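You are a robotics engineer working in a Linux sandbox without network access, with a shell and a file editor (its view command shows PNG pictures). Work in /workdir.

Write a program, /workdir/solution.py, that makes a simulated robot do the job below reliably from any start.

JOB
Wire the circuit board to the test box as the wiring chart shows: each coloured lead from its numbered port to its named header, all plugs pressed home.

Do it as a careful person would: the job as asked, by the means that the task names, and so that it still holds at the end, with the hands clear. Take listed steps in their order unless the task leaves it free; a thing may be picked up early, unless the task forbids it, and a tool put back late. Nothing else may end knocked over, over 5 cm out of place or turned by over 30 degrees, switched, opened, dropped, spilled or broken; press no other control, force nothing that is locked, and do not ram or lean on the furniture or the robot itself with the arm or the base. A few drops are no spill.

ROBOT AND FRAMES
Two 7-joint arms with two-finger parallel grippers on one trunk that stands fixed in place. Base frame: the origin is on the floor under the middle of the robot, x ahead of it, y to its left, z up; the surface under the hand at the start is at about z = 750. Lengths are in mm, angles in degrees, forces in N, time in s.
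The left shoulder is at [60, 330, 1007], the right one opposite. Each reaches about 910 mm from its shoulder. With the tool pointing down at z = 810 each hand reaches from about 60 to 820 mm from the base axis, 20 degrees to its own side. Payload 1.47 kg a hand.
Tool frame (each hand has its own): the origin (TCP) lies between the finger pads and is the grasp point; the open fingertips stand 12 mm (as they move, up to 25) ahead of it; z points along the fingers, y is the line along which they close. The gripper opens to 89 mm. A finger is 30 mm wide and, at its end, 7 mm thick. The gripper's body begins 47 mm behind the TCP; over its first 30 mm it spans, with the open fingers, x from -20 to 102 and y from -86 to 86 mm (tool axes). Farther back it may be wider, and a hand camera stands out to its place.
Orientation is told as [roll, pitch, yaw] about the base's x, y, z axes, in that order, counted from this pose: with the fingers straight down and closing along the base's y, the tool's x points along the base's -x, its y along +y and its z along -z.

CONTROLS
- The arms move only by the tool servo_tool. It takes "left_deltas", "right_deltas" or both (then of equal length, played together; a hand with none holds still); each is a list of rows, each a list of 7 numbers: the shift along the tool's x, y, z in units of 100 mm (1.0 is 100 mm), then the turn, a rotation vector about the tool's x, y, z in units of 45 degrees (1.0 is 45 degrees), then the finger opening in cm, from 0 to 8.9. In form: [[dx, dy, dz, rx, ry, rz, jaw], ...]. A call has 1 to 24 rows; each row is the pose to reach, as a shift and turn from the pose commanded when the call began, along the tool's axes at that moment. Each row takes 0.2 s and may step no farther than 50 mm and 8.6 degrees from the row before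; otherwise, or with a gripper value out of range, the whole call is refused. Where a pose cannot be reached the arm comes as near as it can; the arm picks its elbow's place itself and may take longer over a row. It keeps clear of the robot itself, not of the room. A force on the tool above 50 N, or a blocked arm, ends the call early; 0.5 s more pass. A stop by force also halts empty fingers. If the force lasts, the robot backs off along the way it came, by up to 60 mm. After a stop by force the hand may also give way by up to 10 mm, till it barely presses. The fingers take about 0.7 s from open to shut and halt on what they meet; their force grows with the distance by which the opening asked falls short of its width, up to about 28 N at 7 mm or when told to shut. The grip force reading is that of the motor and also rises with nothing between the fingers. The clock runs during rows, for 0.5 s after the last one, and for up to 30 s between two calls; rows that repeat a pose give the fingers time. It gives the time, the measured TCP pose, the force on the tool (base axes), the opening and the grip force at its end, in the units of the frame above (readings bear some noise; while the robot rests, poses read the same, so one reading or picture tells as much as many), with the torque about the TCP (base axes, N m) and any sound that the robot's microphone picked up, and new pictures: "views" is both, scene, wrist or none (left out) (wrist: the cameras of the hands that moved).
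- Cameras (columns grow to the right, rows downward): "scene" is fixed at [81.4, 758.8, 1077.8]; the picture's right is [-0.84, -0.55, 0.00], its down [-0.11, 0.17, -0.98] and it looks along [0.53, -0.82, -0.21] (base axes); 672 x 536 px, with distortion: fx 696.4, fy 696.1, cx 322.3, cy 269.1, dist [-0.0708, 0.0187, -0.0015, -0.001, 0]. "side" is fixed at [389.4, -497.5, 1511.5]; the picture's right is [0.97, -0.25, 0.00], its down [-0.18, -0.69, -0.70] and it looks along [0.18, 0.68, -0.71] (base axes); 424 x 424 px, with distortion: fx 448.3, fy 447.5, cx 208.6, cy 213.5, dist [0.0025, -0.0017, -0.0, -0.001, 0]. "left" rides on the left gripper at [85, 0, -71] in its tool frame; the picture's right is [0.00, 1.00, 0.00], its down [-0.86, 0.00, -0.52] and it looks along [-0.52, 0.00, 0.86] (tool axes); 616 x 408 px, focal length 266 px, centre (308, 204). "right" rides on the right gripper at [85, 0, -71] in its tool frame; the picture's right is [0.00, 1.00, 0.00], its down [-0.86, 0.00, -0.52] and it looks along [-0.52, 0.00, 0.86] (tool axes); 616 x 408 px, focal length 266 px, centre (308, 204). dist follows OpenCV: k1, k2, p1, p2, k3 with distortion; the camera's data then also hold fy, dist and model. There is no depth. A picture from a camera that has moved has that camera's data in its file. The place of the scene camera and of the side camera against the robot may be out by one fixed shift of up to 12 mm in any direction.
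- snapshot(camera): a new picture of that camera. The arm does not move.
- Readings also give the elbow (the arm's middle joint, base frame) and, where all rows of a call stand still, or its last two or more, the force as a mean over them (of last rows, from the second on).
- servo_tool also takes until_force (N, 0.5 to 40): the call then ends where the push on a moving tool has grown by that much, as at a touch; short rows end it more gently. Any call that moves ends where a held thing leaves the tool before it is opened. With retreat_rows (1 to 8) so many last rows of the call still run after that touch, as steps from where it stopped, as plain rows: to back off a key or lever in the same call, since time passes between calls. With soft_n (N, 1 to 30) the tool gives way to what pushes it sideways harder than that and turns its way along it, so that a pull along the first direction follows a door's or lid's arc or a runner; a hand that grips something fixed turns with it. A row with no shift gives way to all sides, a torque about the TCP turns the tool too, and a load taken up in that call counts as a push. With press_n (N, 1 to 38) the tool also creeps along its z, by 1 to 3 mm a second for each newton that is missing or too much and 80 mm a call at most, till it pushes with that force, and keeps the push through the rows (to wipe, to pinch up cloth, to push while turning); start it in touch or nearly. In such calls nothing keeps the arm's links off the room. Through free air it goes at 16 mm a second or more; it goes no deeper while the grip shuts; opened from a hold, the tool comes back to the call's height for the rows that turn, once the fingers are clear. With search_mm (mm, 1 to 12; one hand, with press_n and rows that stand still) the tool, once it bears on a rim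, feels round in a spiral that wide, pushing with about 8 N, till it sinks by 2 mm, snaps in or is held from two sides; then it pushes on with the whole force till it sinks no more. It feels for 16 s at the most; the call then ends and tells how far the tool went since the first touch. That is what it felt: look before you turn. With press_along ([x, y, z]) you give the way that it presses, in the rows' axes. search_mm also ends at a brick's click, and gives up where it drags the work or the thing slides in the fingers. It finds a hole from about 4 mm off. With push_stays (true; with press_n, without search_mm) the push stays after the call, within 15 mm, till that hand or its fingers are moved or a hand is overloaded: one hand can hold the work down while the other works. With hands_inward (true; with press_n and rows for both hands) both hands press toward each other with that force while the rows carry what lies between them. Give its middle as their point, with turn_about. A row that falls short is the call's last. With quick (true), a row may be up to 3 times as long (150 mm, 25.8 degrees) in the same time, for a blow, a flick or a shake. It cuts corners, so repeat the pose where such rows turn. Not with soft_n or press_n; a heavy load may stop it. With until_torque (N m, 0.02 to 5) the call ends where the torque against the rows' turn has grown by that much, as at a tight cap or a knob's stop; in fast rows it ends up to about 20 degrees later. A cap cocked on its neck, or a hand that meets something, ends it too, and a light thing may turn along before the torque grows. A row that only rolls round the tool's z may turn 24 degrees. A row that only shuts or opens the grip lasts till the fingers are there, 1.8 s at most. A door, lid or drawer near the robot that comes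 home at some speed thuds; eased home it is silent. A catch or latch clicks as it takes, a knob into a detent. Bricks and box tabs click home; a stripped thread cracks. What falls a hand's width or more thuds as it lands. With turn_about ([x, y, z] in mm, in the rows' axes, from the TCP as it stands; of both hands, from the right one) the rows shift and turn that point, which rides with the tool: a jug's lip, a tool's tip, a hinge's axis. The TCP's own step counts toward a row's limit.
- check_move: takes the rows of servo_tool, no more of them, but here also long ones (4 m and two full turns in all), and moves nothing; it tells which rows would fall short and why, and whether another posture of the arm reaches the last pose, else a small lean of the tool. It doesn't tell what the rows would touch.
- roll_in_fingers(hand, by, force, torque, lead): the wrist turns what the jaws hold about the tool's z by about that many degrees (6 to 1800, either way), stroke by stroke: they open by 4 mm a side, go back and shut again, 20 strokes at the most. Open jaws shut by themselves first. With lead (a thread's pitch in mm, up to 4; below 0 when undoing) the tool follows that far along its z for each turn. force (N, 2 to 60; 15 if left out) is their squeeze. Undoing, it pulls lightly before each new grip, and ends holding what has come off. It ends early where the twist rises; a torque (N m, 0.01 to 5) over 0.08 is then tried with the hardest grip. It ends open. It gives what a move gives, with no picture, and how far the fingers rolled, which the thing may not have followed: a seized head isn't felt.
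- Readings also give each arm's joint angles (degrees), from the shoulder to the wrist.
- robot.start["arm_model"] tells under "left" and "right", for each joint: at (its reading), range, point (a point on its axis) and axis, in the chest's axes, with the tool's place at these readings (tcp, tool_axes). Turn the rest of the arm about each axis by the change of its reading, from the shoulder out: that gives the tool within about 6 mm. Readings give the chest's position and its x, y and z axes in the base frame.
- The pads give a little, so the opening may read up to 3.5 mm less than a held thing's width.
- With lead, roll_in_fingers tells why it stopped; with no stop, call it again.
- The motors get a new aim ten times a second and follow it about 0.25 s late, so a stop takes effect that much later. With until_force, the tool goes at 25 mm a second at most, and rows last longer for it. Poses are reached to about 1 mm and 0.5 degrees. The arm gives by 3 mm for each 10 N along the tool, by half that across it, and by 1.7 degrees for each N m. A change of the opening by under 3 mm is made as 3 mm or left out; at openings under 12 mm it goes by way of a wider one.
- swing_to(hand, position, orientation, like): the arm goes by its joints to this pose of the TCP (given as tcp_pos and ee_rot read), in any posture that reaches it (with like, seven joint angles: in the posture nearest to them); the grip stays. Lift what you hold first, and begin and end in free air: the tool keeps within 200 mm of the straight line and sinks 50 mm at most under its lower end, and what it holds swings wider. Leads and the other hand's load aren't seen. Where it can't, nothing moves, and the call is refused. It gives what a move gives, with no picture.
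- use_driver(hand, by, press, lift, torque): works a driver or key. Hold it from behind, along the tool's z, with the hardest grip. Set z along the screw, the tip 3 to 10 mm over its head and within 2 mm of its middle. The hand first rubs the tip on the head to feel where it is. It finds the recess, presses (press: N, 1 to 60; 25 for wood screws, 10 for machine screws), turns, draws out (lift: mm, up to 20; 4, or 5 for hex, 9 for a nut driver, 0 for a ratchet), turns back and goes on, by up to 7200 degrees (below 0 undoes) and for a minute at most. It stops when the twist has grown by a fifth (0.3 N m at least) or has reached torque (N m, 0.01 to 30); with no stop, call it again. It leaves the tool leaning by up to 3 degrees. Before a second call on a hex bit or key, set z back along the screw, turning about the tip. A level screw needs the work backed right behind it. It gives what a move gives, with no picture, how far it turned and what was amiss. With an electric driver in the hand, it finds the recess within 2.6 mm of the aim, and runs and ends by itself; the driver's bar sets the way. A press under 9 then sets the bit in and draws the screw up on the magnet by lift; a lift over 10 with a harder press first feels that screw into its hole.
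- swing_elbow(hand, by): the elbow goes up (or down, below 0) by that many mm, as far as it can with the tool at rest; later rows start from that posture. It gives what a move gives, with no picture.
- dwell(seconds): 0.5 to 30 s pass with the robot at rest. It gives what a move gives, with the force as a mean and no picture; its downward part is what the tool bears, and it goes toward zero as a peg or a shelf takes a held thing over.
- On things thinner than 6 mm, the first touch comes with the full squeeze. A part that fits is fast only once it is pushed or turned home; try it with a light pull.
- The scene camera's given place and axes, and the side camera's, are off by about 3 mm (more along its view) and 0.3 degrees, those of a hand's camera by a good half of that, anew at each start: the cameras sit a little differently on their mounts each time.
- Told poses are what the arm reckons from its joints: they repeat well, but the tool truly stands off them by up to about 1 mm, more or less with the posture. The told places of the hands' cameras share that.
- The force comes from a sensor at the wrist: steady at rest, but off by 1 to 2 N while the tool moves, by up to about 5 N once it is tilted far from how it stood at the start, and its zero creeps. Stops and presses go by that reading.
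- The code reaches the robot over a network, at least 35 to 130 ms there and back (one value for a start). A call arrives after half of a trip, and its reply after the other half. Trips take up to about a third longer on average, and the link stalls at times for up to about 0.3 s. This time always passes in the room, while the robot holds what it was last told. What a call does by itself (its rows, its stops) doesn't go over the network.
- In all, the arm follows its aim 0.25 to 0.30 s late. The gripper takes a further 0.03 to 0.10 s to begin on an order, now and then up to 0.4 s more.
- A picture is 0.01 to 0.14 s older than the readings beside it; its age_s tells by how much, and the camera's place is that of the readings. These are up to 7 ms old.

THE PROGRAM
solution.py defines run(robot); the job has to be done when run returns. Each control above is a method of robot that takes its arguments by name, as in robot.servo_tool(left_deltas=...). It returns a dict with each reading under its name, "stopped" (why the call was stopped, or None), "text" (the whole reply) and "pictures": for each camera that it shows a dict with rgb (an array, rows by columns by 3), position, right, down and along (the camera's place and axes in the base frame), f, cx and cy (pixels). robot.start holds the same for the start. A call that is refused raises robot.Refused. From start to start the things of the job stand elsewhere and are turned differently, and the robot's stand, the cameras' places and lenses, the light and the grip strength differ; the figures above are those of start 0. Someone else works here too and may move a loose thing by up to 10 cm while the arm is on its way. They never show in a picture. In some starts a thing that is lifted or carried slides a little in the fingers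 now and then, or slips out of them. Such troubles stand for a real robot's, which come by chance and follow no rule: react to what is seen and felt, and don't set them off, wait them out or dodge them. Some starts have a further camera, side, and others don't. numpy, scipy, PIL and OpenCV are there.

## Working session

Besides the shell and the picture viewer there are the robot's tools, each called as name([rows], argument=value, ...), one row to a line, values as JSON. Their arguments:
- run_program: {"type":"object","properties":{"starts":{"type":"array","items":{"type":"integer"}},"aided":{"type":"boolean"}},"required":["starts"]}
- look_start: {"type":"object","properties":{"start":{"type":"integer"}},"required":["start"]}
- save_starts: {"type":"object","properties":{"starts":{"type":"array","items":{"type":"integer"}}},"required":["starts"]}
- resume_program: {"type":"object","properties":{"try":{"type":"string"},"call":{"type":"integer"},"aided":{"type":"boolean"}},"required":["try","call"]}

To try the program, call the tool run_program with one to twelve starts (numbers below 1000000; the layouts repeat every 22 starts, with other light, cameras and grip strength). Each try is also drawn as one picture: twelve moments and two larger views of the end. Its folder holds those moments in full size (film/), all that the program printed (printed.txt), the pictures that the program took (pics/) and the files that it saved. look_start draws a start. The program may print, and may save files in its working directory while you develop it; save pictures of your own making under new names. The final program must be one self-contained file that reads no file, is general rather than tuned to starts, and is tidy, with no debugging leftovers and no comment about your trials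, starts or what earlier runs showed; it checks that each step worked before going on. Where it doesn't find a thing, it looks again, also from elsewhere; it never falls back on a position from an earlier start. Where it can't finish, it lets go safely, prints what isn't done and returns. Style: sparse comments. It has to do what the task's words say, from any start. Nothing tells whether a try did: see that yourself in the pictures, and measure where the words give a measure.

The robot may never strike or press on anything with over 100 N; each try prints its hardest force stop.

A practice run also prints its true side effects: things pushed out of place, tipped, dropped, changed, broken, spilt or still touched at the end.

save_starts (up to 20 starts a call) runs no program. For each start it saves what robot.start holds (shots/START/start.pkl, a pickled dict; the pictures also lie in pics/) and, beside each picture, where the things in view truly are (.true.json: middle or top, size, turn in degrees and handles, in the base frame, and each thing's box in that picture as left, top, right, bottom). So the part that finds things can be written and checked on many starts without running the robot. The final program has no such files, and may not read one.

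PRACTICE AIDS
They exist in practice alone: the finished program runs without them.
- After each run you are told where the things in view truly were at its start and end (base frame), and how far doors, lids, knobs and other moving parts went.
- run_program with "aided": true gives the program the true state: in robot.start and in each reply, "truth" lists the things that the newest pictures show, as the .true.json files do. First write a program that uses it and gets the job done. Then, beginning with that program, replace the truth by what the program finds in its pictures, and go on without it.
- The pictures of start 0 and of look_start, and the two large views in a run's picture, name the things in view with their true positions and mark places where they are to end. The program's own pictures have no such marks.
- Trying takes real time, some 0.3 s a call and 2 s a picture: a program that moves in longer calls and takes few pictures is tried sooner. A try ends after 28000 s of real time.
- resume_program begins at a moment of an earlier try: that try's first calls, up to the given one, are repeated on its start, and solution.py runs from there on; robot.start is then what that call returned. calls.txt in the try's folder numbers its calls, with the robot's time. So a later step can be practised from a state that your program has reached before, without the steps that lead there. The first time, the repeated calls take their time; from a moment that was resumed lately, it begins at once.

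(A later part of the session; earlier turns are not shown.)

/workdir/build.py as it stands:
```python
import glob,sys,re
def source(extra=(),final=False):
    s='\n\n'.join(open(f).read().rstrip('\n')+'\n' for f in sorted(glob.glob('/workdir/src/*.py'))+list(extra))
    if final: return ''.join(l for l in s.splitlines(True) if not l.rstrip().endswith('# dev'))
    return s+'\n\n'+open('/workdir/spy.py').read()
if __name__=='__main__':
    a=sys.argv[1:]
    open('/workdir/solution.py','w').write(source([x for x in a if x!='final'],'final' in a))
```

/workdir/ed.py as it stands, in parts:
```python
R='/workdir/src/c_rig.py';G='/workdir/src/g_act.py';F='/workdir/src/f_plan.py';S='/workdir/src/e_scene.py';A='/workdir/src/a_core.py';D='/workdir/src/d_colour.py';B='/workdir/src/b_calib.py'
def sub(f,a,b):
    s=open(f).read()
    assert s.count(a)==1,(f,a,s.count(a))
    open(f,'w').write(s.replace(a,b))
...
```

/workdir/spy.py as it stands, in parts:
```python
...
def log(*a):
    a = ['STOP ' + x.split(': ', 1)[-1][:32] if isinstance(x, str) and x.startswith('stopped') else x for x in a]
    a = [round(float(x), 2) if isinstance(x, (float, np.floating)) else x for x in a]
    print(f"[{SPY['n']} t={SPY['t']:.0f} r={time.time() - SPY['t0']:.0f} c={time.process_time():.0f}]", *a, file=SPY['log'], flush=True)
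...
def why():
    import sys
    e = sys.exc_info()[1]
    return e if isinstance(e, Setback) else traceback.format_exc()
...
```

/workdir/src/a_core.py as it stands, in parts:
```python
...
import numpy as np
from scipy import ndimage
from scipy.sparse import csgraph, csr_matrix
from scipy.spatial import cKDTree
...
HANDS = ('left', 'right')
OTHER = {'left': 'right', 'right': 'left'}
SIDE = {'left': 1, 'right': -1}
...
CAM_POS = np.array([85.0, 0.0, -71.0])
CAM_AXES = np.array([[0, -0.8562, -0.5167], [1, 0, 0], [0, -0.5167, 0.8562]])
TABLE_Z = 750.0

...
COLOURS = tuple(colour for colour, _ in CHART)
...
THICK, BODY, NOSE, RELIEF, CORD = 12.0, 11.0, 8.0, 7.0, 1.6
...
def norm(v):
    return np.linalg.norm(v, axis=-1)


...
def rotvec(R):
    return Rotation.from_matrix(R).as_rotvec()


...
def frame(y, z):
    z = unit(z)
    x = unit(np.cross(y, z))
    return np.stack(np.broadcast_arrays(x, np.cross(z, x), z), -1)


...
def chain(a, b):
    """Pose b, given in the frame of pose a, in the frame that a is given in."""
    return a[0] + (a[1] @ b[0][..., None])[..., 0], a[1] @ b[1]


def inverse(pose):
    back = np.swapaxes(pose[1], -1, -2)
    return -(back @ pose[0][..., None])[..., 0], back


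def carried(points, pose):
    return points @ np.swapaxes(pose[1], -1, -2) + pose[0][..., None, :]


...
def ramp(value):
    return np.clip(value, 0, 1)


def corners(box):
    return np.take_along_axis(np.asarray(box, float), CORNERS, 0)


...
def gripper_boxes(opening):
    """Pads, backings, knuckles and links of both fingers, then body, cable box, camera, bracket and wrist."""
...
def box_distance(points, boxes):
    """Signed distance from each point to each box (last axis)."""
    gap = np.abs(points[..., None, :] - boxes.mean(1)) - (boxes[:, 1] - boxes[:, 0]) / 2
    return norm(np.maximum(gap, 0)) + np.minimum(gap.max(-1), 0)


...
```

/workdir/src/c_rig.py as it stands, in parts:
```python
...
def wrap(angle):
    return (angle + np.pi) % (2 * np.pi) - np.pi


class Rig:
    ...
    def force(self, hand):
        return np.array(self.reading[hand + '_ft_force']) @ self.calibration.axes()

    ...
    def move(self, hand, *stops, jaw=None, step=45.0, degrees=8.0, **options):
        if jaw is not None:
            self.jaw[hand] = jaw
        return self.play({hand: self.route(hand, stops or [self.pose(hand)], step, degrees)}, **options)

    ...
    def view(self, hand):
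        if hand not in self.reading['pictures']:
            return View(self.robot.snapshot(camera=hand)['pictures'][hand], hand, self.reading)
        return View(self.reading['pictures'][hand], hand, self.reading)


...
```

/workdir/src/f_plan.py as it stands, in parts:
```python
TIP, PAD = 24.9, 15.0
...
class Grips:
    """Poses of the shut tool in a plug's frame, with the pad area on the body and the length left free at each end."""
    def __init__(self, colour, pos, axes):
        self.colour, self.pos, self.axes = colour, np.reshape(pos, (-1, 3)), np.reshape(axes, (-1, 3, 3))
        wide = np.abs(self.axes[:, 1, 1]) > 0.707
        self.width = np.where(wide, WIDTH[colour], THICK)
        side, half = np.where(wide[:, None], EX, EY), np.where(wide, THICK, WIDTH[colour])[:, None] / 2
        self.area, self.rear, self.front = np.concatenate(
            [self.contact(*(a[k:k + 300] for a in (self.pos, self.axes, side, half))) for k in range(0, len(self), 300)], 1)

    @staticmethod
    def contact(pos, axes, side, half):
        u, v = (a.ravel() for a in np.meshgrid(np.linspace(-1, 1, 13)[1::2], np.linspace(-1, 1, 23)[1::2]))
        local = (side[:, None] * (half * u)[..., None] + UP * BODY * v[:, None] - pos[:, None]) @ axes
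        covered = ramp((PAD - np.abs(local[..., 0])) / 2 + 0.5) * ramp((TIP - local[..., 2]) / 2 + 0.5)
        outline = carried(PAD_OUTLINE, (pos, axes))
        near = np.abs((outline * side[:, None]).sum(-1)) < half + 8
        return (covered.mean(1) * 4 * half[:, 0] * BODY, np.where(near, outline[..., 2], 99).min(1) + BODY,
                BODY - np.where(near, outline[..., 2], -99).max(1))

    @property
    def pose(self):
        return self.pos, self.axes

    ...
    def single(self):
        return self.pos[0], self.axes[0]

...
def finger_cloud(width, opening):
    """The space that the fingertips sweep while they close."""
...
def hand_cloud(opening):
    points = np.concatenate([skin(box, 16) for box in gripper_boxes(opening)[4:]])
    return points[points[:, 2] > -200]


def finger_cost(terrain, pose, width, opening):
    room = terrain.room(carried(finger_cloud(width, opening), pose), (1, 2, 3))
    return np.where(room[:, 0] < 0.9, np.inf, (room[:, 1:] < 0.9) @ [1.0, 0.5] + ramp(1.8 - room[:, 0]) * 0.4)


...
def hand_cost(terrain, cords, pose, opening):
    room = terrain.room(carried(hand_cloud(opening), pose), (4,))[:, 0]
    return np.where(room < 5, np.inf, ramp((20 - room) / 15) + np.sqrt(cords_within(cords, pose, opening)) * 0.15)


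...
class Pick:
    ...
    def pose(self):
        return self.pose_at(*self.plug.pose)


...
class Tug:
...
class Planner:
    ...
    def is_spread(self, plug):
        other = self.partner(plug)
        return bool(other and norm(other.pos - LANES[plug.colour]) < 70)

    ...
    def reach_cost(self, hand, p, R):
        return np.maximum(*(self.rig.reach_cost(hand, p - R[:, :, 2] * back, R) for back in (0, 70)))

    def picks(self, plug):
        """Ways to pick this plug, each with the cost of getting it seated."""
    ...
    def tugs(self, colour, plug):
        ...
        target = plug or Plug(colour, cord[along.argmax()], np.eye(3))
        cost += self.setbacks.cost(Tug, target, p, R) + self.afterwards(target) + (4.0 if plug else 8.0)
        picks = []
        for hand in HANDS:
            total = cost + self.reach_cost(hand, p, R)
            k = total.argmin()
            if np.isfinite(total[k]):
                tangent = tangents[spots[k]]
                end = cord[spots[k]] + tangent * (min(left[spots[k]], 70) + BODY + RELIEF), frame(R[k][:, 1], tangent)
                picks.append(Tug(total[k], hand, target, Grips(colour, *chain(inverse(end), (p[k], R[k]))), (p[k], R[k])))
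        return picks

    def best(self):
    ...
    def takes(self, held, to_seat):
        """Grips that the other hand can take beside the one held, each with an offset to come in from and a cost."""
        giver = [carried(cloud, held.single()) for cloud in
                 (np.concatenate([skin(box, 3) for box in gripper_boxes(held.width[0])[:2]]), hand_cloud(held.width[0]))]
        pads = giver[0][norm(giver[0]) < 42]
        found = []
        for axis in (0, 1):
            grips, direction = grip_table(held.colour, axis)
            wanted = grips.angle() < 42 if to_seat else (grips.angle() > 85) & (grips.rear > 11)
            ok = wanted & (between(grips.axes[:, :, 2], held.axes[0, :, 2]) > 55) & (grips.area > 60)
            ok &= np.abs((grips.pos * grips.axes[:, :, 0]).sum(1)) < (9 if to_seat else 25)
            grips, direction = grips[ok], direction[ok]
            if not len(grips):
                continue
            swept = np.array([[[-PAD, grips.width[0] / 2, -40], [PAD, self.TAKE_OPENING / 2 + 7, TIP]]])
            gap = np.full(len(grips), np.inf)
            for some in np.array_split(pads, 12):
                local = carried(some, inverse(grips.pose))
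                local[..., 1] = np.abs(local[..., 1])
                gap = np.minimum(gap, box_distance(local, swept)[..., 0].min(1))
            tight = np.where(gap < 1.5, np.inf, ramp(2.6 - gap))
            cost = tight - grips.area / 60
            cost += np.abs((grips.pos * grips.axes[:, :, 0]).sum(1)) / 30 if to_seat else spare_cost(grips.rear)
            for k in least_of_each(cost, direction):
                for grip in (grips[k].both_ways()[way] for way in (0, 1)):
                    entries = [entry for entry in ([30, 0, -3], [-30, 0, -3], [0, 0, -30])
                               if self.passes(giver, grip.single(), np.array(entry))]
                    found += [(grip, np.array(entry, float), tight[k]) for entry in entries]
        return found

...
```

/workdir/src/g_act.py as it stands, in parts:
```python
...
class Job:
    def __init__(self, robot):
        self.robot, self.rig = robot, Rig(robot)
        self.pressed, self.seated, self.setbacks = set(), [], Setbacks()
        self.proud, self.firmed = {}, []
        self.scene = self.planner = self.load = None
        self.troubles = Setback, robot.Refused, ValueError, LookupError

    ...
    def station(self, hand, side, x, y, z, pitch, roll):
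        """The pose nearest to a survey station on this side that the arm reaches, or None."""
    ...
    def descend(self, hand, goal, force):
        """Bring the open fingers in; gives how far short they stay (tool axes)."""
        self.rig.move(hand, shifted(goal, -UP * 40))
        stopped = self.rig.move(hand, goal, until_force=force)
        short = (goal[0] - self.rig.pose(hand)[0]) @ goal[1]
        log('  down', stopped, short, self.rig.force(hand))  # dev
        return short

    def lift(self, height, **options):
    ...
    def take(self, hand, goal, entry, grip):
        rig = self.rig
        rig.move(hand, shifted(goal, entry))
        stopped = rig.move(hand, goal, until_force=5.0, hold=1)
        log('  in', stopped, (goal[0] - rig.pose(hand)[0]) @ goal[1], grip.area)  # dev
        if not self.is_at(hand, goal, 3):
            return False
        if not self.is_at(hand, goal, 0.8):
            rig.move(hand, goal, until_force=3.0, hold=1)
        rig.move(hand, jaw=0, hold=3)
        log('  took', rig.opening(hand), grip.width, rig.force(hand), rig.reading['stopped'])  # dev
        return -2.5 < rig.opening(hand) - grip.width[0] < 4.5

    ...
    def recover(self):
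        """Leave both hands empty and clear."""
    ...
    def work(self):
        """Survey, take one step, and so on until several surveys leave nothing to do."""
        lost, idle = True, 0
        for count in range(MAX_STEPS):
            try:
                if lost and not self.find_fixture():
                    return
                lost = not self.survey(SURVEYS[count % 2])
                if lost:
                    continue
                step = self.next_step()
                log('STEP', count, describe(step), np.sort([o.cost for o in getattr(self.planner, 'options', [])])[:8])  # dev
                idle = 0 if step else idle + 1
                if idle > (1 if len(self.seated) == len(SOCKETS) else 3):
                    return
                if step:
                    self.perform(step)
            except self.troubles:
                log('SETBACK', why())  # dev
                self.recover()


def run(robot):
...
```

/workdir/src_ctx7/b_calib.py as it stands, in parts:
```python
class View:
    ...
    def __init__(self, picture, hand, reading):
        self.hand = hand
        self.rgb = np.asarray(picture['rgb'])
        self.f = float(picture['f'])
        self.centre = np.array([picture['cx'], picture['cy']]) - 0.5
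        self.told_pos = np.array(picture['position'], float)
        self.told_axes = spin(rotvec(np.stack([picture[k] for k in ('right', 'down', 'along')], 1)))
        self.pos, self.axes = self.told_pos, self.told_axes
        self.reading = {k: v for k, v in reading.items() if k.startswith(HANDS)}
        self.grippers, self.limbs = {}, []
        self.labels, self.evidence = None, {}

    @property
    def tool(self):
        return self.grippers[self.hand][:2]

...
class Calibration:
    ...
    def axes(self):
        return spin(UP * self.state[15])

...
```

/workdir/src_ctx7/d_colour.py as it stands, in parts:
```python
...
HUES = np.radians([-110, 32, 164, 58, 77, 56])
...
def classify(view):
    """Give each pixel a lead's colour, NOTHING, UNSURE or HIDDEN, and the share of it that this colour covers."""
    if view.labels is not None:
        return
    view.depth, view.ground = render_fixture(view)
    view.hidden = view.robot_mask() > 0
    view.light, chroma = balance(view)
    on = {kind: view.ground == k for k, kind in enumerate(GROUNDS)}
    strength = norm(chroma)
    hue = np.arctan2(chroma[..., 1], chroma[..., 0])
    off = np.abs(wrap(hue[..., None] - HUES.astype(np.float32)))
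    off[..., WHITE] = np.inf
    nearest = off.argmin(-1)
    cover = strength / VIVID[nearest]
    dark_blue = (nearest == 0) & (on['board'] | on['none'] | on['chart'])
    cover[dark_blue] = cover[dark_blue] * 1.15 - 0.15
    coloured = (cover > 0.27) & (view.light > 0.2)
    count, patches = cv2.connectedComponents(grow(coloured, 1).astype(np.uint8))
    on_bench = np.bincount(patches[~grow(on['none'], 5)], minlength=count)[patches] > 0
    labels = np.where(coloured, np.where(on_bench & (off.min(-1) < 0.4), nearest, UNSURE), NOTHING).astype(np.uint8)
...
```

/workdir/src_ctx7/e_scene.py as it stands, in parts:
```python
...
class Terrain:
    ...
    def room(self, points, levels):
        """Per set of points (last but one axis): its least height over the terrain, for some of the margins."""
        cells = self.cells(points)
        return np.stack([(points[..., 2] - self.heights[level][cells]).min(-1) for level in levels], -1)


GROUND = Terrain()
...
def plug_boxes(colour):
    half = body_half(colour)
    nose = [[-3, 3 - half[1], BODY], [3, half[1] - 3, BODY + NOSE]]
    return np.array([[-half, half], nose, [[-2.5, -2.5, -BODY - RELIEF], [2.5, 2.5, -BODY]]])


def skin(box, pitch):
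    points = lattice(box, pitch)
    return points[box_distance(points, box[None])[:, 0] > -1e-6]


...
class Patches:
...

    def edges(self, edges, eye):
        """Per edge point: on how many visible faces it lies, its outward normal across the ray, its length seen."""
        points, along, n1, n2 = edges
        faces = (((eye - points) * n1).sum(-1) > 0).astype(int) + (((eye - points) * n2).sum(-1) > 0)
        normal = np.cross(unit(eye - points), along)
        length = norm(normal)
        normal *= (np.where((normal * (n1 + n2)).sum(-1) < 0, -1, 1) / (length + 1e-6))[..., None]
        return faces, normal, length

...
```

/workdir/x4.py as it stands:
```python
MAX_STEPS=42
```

```bash
cd /workdir; cat ed.py; python - <<'E'
import build,ast,re,collections
s=build.source(final=True)
open('/tmp/final.py','w').write(s)
print(len(s.splitlines()))
for i,l in enumerate(s.splitlines(),1):
    if len(l)>120: print(i,len(l),l)
t=ast.parse(s)
names=collections.Counter(re.findall(r'[A-Za-z_][A-Za-z_0-9]*',s))
defs=set()
for n in ast.walk(t):
    if isinstance(n,(ast.FunctionDef,ast.ClassDef)): defs.add(n.name)
    if isinstance(n,ast.Name) and isinstance(n.ctx,ast.Store): defs.add(n.id)
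    if isinstance(n,ast.Attribute) and isinstance(n.ctx,ast.Store): defs.add(n.attr)
    if isinstance(n,ast.alias): defs.add(n.asname or n.name)
    if isinstance(n,ast.arg): defs.add(n.arg)
print('once:',[d for d in defs if names[d]==1])
for f in ast.walk(t):
    if isinstance(f,ast.FunctionDef):
        st={n.id for n in ast.walk(f) if isinstance(n,ast.Name) and isinstance(n.ctx,ast.Store)}|{a.arg for a in f.args.args}
        ld={n.id for n in ast.walk(f) if isinstance(n,ast.Name) and isinstance(n.ctx,ast.Load)}
        u=st-ld-{'_'}
        if u: print(f.name,u)
E
```

```text
R='/workdir/src/c_rig.py';G='/workdir/src/g_act.py';F='/workdir/src/f_plan.py';S='/workdir/src/e_scene.py';A='/workdir/src/a_core.py';D='/workdir/src/d_colour.py';B='/workdir/src/b_calib.py'
def sub(f,a,b):
    s=open(f).read()
    assert s.count(a)==1,(f,a,s.count(a))
    open(f,'w').write(s.replace(a,b))
def btw(f,a,b,new):
    s=open(f).read();assert s.count(a)==1,(a,s.count(a));i=s.index(a);j=s.index(b,i) if b else len(s)
    open(f,'w').write(s[:i]+new+s[j:])
2506
629 121     slabs = np.float32(box - (view.pos - pose[0]) @ pose[1])[:, None, None] / (rays[window] @ np.float32(pose[1]) + 1e-9)
771 122     matches = np.abs(wrap(np.arctan2(chroma[..., 1], chroma[..., 0]) - HUES[colour])) < (0.25 if colour % 4 == 1 else 0.4)
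1151 123         J = np.concatenate([np.c_[y, none][:, None], np.tile(np.eye(6)[[3, 4, 5, 0, 1, 2, 3, 4, 5]], (len(pos), 1, 1))], 1)
1152 123         push = np.c_[(tool[0] - pos) @ closing, np.cross(normal, y) * 12, np.einsum('hi,hij->hj', expected[0] - pos, axes),
1219 123     """Both plugs of a lead, as far as they show; seated lists the sockets that should hold one, pressed those that did."""
1330 124             [self.contact(*(a[k:k + 300] for a in (self.pos, self.axes, side, half))) for k in range(0, len(self), 300)], 1)
1386 123     sides = [[x, y, TIP - back] for x, y in itertools.product((-PAD, 0, PAD), ys[[0, -1]]) for back in (5, 10, 17, 26, 36)]
1469 123     return [(0, 0.0), (1, 0.0)] + [(axis, roll) for axis, roll in enumerate(rolls) if 14 < abs(roll) < 50 and abs(c) < 0.7]
1743 123         cost += 3 * ramp(1 - held / 5) + np.minimum(caught, 6) * 0.7 + hand_cost(terrain, cords, (p, R), self.CORD_OPENING)
1753 122                 picks.append(Tug(total[k], hand, target, Grips(colour, *chain(inverse(end), (p[k], R[k]))), (p[k], R[k])))
1785 121         cost = (finger_cost(terrain, (p, R), 8, self.FIRM_OPENING) + hand_cost(terrain, cords, (p, R), self.FIRM_OPENING)
1801 122         cost = (cost + np.sqrt(crowd) * 0.7 + norm(places - here[0]) / 200 + ramp((60 - norm(places - plug.pos)) / 20) * 3
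1806 124         lowest = np.concatenate([carried(np.concatenate([corners(box) for box in plug_boxes(plug.colour)]), (offset, axes)),
1807 127                                  carried(finger_cloud(grip.width[0], grip.width[0] + 14), (np.zeros(3), R))], 1)[..., 2].min(1)
1823 121                  (np.concatenate([skin(box, 3) for box in gripper_boxes(held.width[0])[:2]]), hand_cloud(held.width[0]))]
1867 123         grips, entries = Grips(plug.colour, [grip.pos for grip in grips], [grip.axes for grip in grips]), np.array(entries)
1889 135                       + np.maximum(stretch - 200, 0) / (20 if fixed or self.is_spread(plug) else 80) + ramp(-places[:, 0] / 100) * 0.6)
2054 122             spare += [(OTHER[hand], self.station(OTHER[hand], SIDE[hand], *station)) for hand in HANDS if not goals[hand]]
2289 125         for bearing, tilt, distance, twist in itertools.product(range(-20, 81, 20), (45, 60), (170, 230, 320), (90, 0, -90)):
2296 123         gap = box_distance(carried(cloud.reshape(-1, 3), inverse(other)), gripper_boxes(30)[8:]).reshape(len(p), -1).min(1)
2297 123         cost = np.where((gap < 50) | (GROUND.room(cloud, (4,))[:, 0] < 50), np.inf, cost) + self.rig.reach_cost(hand, p, R)
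once: ['ndimage', '__len__', 'CAM_AXES', 'run', '__getitem__']
edges {'self'}
descend {'stopped'}
take {'stopped'}
```

```bash
cd /workdir; grep -l "CAM_AXES\|ndimage" *.py | tr '\n' ' '; cp -r src src_ctx8; python - <<'E'
from ed import *
sub(A,"from scipy import ndimage\n","")
sub(A,"CAM_AXES = np.array([[0, -0.8562, -0.5167], [1, 0, 0], [0, -0.5167, 0.8562]])\n","CAM_AXES = np.array([[0, -0.8562, -0.5167], [1, 0, 0], [0, -0.5167, 0.8562]])  # dev\n")
sub(D,"""    slabs = np.float32(box - (view.pos - pose[0]) @ pose[1])[:, None, None] / (rays[window] @ np.float32(pose[1]) + 1e-9)
""","""    eye = (view.pos - pose[0]) @ pose[1]
    slabs = np.float32(box - eye)[:, None, None] / (rays[window] @ np.float32(pose[1]) + 1e-9)
""")
sub(D,"""    matches = np.abs(wrap(np.arctan2(chroma[..., 1], chroma[..., 0]) - HUES[colour])) < (0.25 if colour % 4 == 1 else 0.4)
""","""    hue = np.arctan2(chroma[..., 1], chroma[..., 0])
    matches = np.abs(wrap(hue - HUES[colour])) < (0.25 if COLOURS[colour] in ('red', 'orange') else 0.4)
""")
sub(S,"""        J = np.concatenate([np.c_[y, none][:, None], np.tile(np.eye(6)[[3, 4, 5, 0, 1, 2, 3, 4, 5]], (len(pos), 1, 1))], 1)
        push = np.c_[(tool[0] - pos) @ closing, np.cross(normal, y) * 12, np.einsum('hi,hij->hj', expected[0] - pos, axes),
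                     rotvec(axes.transpose(0, 2, 1) @ expected[1]) * 12]
""","""        fixed = np.tile(np.eye(6)[[3, 4, 5, 0, 1, 2, 3, 4, 5]], (len(pos), 1, 1))
        J = np.concatenate([np.c_[y, none][:, None], fixed], 1)
        push = np.c_[(tool[0] - pos) @ closing, np.cross(normal, y) * 12,
                     np.einsum('hi,hij->hj', expected[0] - pos, axes),
                     rotvec(axes.transpose(0, 2, 1) @ expected[1]) * 12]
""")
sub(S,'''"""Both plugs of a lead, as far as they show; seated lists the sockets that should hold one, pressed those that did."""''',
'''"""Both plugs of a lead, as far as they show; seated sockets should hold one, pressed ones once did."""''')
sub(S,"""    def edges(self, edges, eye):
""","""    @staticmethod
    def edges(edges, eye):
""")
sub(F,"""        self.area, self.rear, self.front = np.concatenate(
            [self.contact(*(a[k:k + 300] for a in (self.pos, self.axes, side, half))) for k in range(0, len(self), 300)], 1)
""","""        batches = [[a[k:k + 300] for a in (self.pos, self.axes, side, half)] for k in range(0, len(self), 300)]
        self.area, self.rear, self.front = np.concatenate([self.contact(*batch) for batch in batches], 1)
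""")
sub(F,"""    sides = [[x, y, TIP - back] for x, y in itertools.product((-PAD, 0, PAD), ys[[0, -1]]) for back in (5, 10, 17, 26, 36)]
""","""    sides = [[x, y, TIP - back] for x in (-PAD, 0, PAD) for y in ys[[0, -1]] for back in (5, 10, 17, 26, 36)]
""")
sub(F,"""    return [(0, 0.0), (1, 0.0)] + [(axis, roll) for axis, roll in enumerate(rolls) if 14 < abs(roll) < 50 and abs(c) < 0.7]
""","""    on_edge = [(axis, roll) for axis, roll in enumerate(rolls) if 14 < abs(roll) < 50 and abs(c) < 0.7]
    return [(0, 0.0), (1, 0.0)] + on_edge
""")
sub(F,"""        cost += 3 * ramp(1 - held / 5) + np.minimum(caught, 6) * 0.7 + hand_cost(terrain, cords, (p, R), self.CORD_OPENING)
""","""        cost += 3 * ramp(1 - held / 5) + np.minimum(caught, 6) * 0.7
        cost += hand_cost(terrain, cords, (p, R), self.CORD_OPENING)
""")
sub(F,"""                end = cord[spots[k]] + tangent * (min(left[spots[k]], 70) + BODY + RELIEF), frame(R[k][:, 1], tangent)
                picks.append(Tug(total[k], hand, target, Grips(colour, *chain(inverse(end), (p[k], R[k]))), (p[k], R[k])))
""","""                end = cord[spots[k]] + tangent * (min(left[spots[k]], 70) + BODY + RELIEF), frame(R[k][:, 1], tangent)
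                grip = Grips(colour, *chain(inverse(end), (p[k], R[k])))
                picks.append(Tug(total[k], hand, target, grip, (p[k], R[k])))
""")
sub(F,"""        cost = (finger_cost(terrain, (p, R), 8, self.FIRM_OPENING) + hand_cost(terrain, cords, (p, R), self.FIRM_OPENING)
""","""        cost = (finger_cost(terrain, (p, R), 8, self.FIRM_OPENING)
                + hand_cost(terrain, cords, (p, R), self.FIRM_OPENING)
""")
sub(F,"""        cost = (cost + np.sqrt(crowd) * 0.7 + norm(places - here[0]) / 200 + ramp((60 - norm(places - plug.pos)) / 20) * 3
""","""        cost = (cost + np.sqrt(crowd) * 0.7 + norm(places - here[0]) / 200
                + ramp((60 - norm(places - plug.pos)) / 20) * 3
""")
sub(F,"""        lowest = np.concatenate([carried(np.concatenate([corners(box) for box in plug_boxes(plug.colour)]), (offset, axes)),
                                 carried(finger_cloud(grip.width[0], grip.width[0] + 14), (np.zeros(3), R))], 1)[..., 2].min(1)
""","""        hull = carried(np.concatenate([corners(box) for box in plug_boxes(plug.colour)]), (offset, axes))
        fingers = carried(finger_cloud(grip.width[0], grip.width[0] + 14), (np.zeros(3), R))
        lowest = np.concatenate([hull, fingers], 1)[..., 2].min(1)
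""")
sub(F,"""        giver = [carried(cloud, held.single()) for cloud in
                 (np.concatenate([skin(box, 3) for box in gripper_boxes(held.width[0])[:2]]), hand_cloud(held.width[0]))]
""","""        fingers = np.concatenate([skin(box, 3) for box in gripper_boxes(held.width[0])[:2]])
        giver = [carried(cloud, held.single()) for cloud in (fingers, hand_cloud(held.width[0]))]
""")
sub(F,"""        grips, entries = Grips(plug.colour, [grip.pos for grip in grips], [grip.axes for grip in grips]), np.array(entries)
""","""        grips = Grips(plug.colour, [grip.pos for grip in grips], [grip.axes for grip in grips])
        entries = np.array(entries)
""")
sub(F,"""                      + np.maximum(stretch - 200, 0) / (20 if fixed or self.is_spread(plug) else 80) + ramp(-places[:, 0] / 100) * 0.6)
""","""                      + np.maximum(stretch - 200, 0) / (20 if fixed or self.is_spread(plug) else 80)
                      + ramp(-places[:, 0] / 100) * 0.6)
""")
sub(G,"""            spare += [(OTHER[hand], self.station(OTHER[hand], SIDE[hand], *station)) for hand in HANDS if not goals[hand]]
""","""            spare += [(OTHER[hand], self.station(OTHER[hand], SIDE[hand], *station))
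                      for hand in HANDS if not goals[hand]]
""")
sub(G,"""        for bearing, tilt, distance, twist in itertools.product(range(-20, 81, 20), (45, 60), (170, 230, 320), (90, 0, -90)):
""","""        choices = itertools.product(range(-20, 81, 20), (45, 60), (170, 230, 320), (90, 0, -90))
        for bearing, tilt, distance, twist in choices:
""")
sub(G,"""        gap = box_distance(carried(cloud.reshape(-1, 3), inverse(other)), gripper_boxes(30)[8:]).reshape(len(p), -1).min(1)
        cost = np.where((gap < 50) | (GROUND.room(cloud, (4,))[:, 0] < 50), np.inf, cost) + self.rig.reach_cost(hand, p, R)
""","""        gaps = box_distance(carried(cloud.reshape(-1, 3), inverse(other)), gripper_boxes(30)[8:]).reshape(len(p), -1)
        cramped = (gaps.min(1) < 50) | (GROUND.room(cloud, (4,))[:, 0] < 50)
        cost = np.where(cramped, np.inf, cost) + self.rig.reach_cost(hand, p, R)
""")
sub(G,"""        stopped = self.rig.move(hand, goal, until_force=force)
        short = (goal[0] - self.rig.pose(hand)[0]) @ goal[1]
        log('  down', stopped, short, self.rig.force(hand))  # dev
        return short
""","""        self.rig.move(hand, goal, until_force=force)
        log('  down', self.rig.reading['stopped'], (goal[0] - self.rig.pose(hand)[0]) @ goal[1], self.rig.force(hand))  # dev
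        return (goal[0] - self.rig.pose(hand)[0]) @ goal[1]
""")
sub(G,"""        stopped = rig.move(hand, goal, until_force=5.0, hold=1)
        log('  in', stopped, (goal""","""        rig.move(hand, goal, until_force=5.0, hold=1)
        log('  in', rig.reading['stopped'], (goal""")
sub(G,"""                log('SETBACK', why())  # dev
                self.recover()
""","""                log('SETBACK', why())  # dev
                with contextlib.suppress(*self.troubles):
                    self.recover()
""")
sub(G,"""        self.scene = self.planner = self.load = None
        self.troubles""","""        self.scene = self.planner = self.load = None
        self.troubles""")
sub(B,"""        self.labels, self.evidence = None, {}
""","""        self.labels, self.evidence, self.share = None, {}, 0.0
""")
E
python - <<'E'
import build
s=build.source(final=True)
open('/tmp/final.py','w').write(s)
for i,l in enumerate(s.splitlines(),1):
    if len(l)>120: print(i,len(l),l)
compile(s,'f','exec')
E
grep -n "log(\|keep(\|trail\b\|dev\b" /tmp/final.py; cat xr.py; cat x6.py; cat why.py | head -30
```

```text
sol_dev_backup.py solution.py t2.py 1561:        """Stops that lift a loose lead clear of the others and trail its far end down into its lane; or none."""
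def resumed(robot, run_dir, call):
    import pickle
    def stream(f):
        with open(f, 'rb') as o:
            while True:
                try: yield pickle.load(o)
                except EOFError: return
    first = next(stream(run_dir + '/calls.pkl'))[3]
    robot.start = {**first, **robot.start}
    d = [k[2] for k in stream(run_dir + '/keep.pkl') if k[0] == 'scene' and k[1] <= call][-1]
    job = Job(robot); job.rig.calibration.state = d['state'].copy()
    job.seated = [s for s in SOCKETS for p in d['plugs'] if p['socket'] == s.name]; job.pressed = set(job.seated)
    return job
def truths(job):
    T = job.robot.snapshot(camera='left').get('truth', [])
    for s in job.seated:
        P = [job.rig.calibration.to_fixture(np.array(t['centre'], float))[0] - seated_plug(s).pos for t in T if t['name'] == COLOURS[s.colour] + ' plug']
        if P: log('   TRUE', s.name, min(P, key=norm), job.proud.get(s))
def run(robot):
    job = resumed(robot, '/workdir/runs/017_start64', 351)
    log('q', np.degrees(job.rig.angles('left')), job.rig.pose('left')[0])
    job.survey(SURVEYS[0])
    log('q', np.degrees(job.rig.angles('left')), job.rig.pose('left')[0])
    for x in (120, 160, 200):
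        for z in (170, 230, 300):
            log(x, z, job.rig.within_reach('left', (np.array([x, 63., z]), tool_pose(180)))[0])
from lib import *
def planner_at(a):
    r,n=a.split(':');run=rn(r);n=int(n);d=item(run,'scene',n)
    rd=[x for x in calls(run) if x[0]<=n][-1][3]
    return Planner(fake_rig(run,d['state'],rd),scene_of(d['plugs'],d['cords']),Setbacks()),d,run
if __name__=='__main__':
  ims=[]
  for a in sys.argv[1:]:
    P,d,run=planner_at(a);print('==',a)
    for p in P.scene.plugs:
        if p.socket: continue
        g=P.grasps(p)
        k=P.picks(p)
        print(COLOURS[p.colour],p.pos,'ax',p.axes[:,2],f'fit {p.fit:.2f} doubt {p.doubt:.2f}','grasp',g and round(g[-1].min(),1),'ready',[round(float(P.readiness(h,p)),1) for h in HANDS],[(s.name,round(float(P.site(s,p)[2]),1)) for s in P.free_sockets(p.colour)],[tell(x)[:16] for x in k[:3]])
    ims.append(top_map(P.scene.plugs,P.scene.cords,1.0))
  mont(ims,2,'v/a.png',labels=sys.argv[1:])
```

```bash
cd /workdir; export OMP_NUM_THREADS=1 OPENBLAS_NUM_THREADS=1; python build.py x4.py; python why.py 17.56:283 2>&1 | cut -c1-220
```

```text
== 17.56:283
blue [113.94 206.19   7.58] ax [ 0.89 -0.43  0.15] fit 0.82 doubt 0.87 grasp 0.4 ready [1.6, 7.8] [('port 1', 0.9)] ['14.1 l pass w16 ', '15.2 l shift w16']
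red [ 33.09 -52.49  35.39] ax [-0.68  0.24 -0.69] fit 0.95 doubt 0.85 grasp 0.5 ready [1.2, 2.8] [('port 2', 0.0)] ['4.9 l direct w12', '11.2 l shift w12', '11.6 r direct w1']
green [ -51.75 -276.41    6.21] ax [0.99 0.14 0.  ] fit 0.75 doubt 0.84 grasp 0.0 ready [1.1, 1.8] [('port 3', 0.0)] ['3.9 r pass w16 o', '7.3 r pass twice', '10.5 r shift w16']
yellow [ 87.68 241.17   7.59] ax [-0.98 -0.09 -0.15] fit 0.86 doubt 0.74 grasp 0.9 ready [1.8, 1.2] [('port 5', 0.0)] ['6.6 l pass w24 o', '8.2 l pass twice', '10.6 l shift w24']
orange [ 92.65 -14.09  19.88] ax [ 0.93  0.28 -0.22] fit 0.93 doubt 0.94 grasp 3.0 ready [2.8, 1.1] [('port 6', 0.0)] ['12.4 r pass twic', '13.5 l pass twic', '14.0 r direct w1']
```

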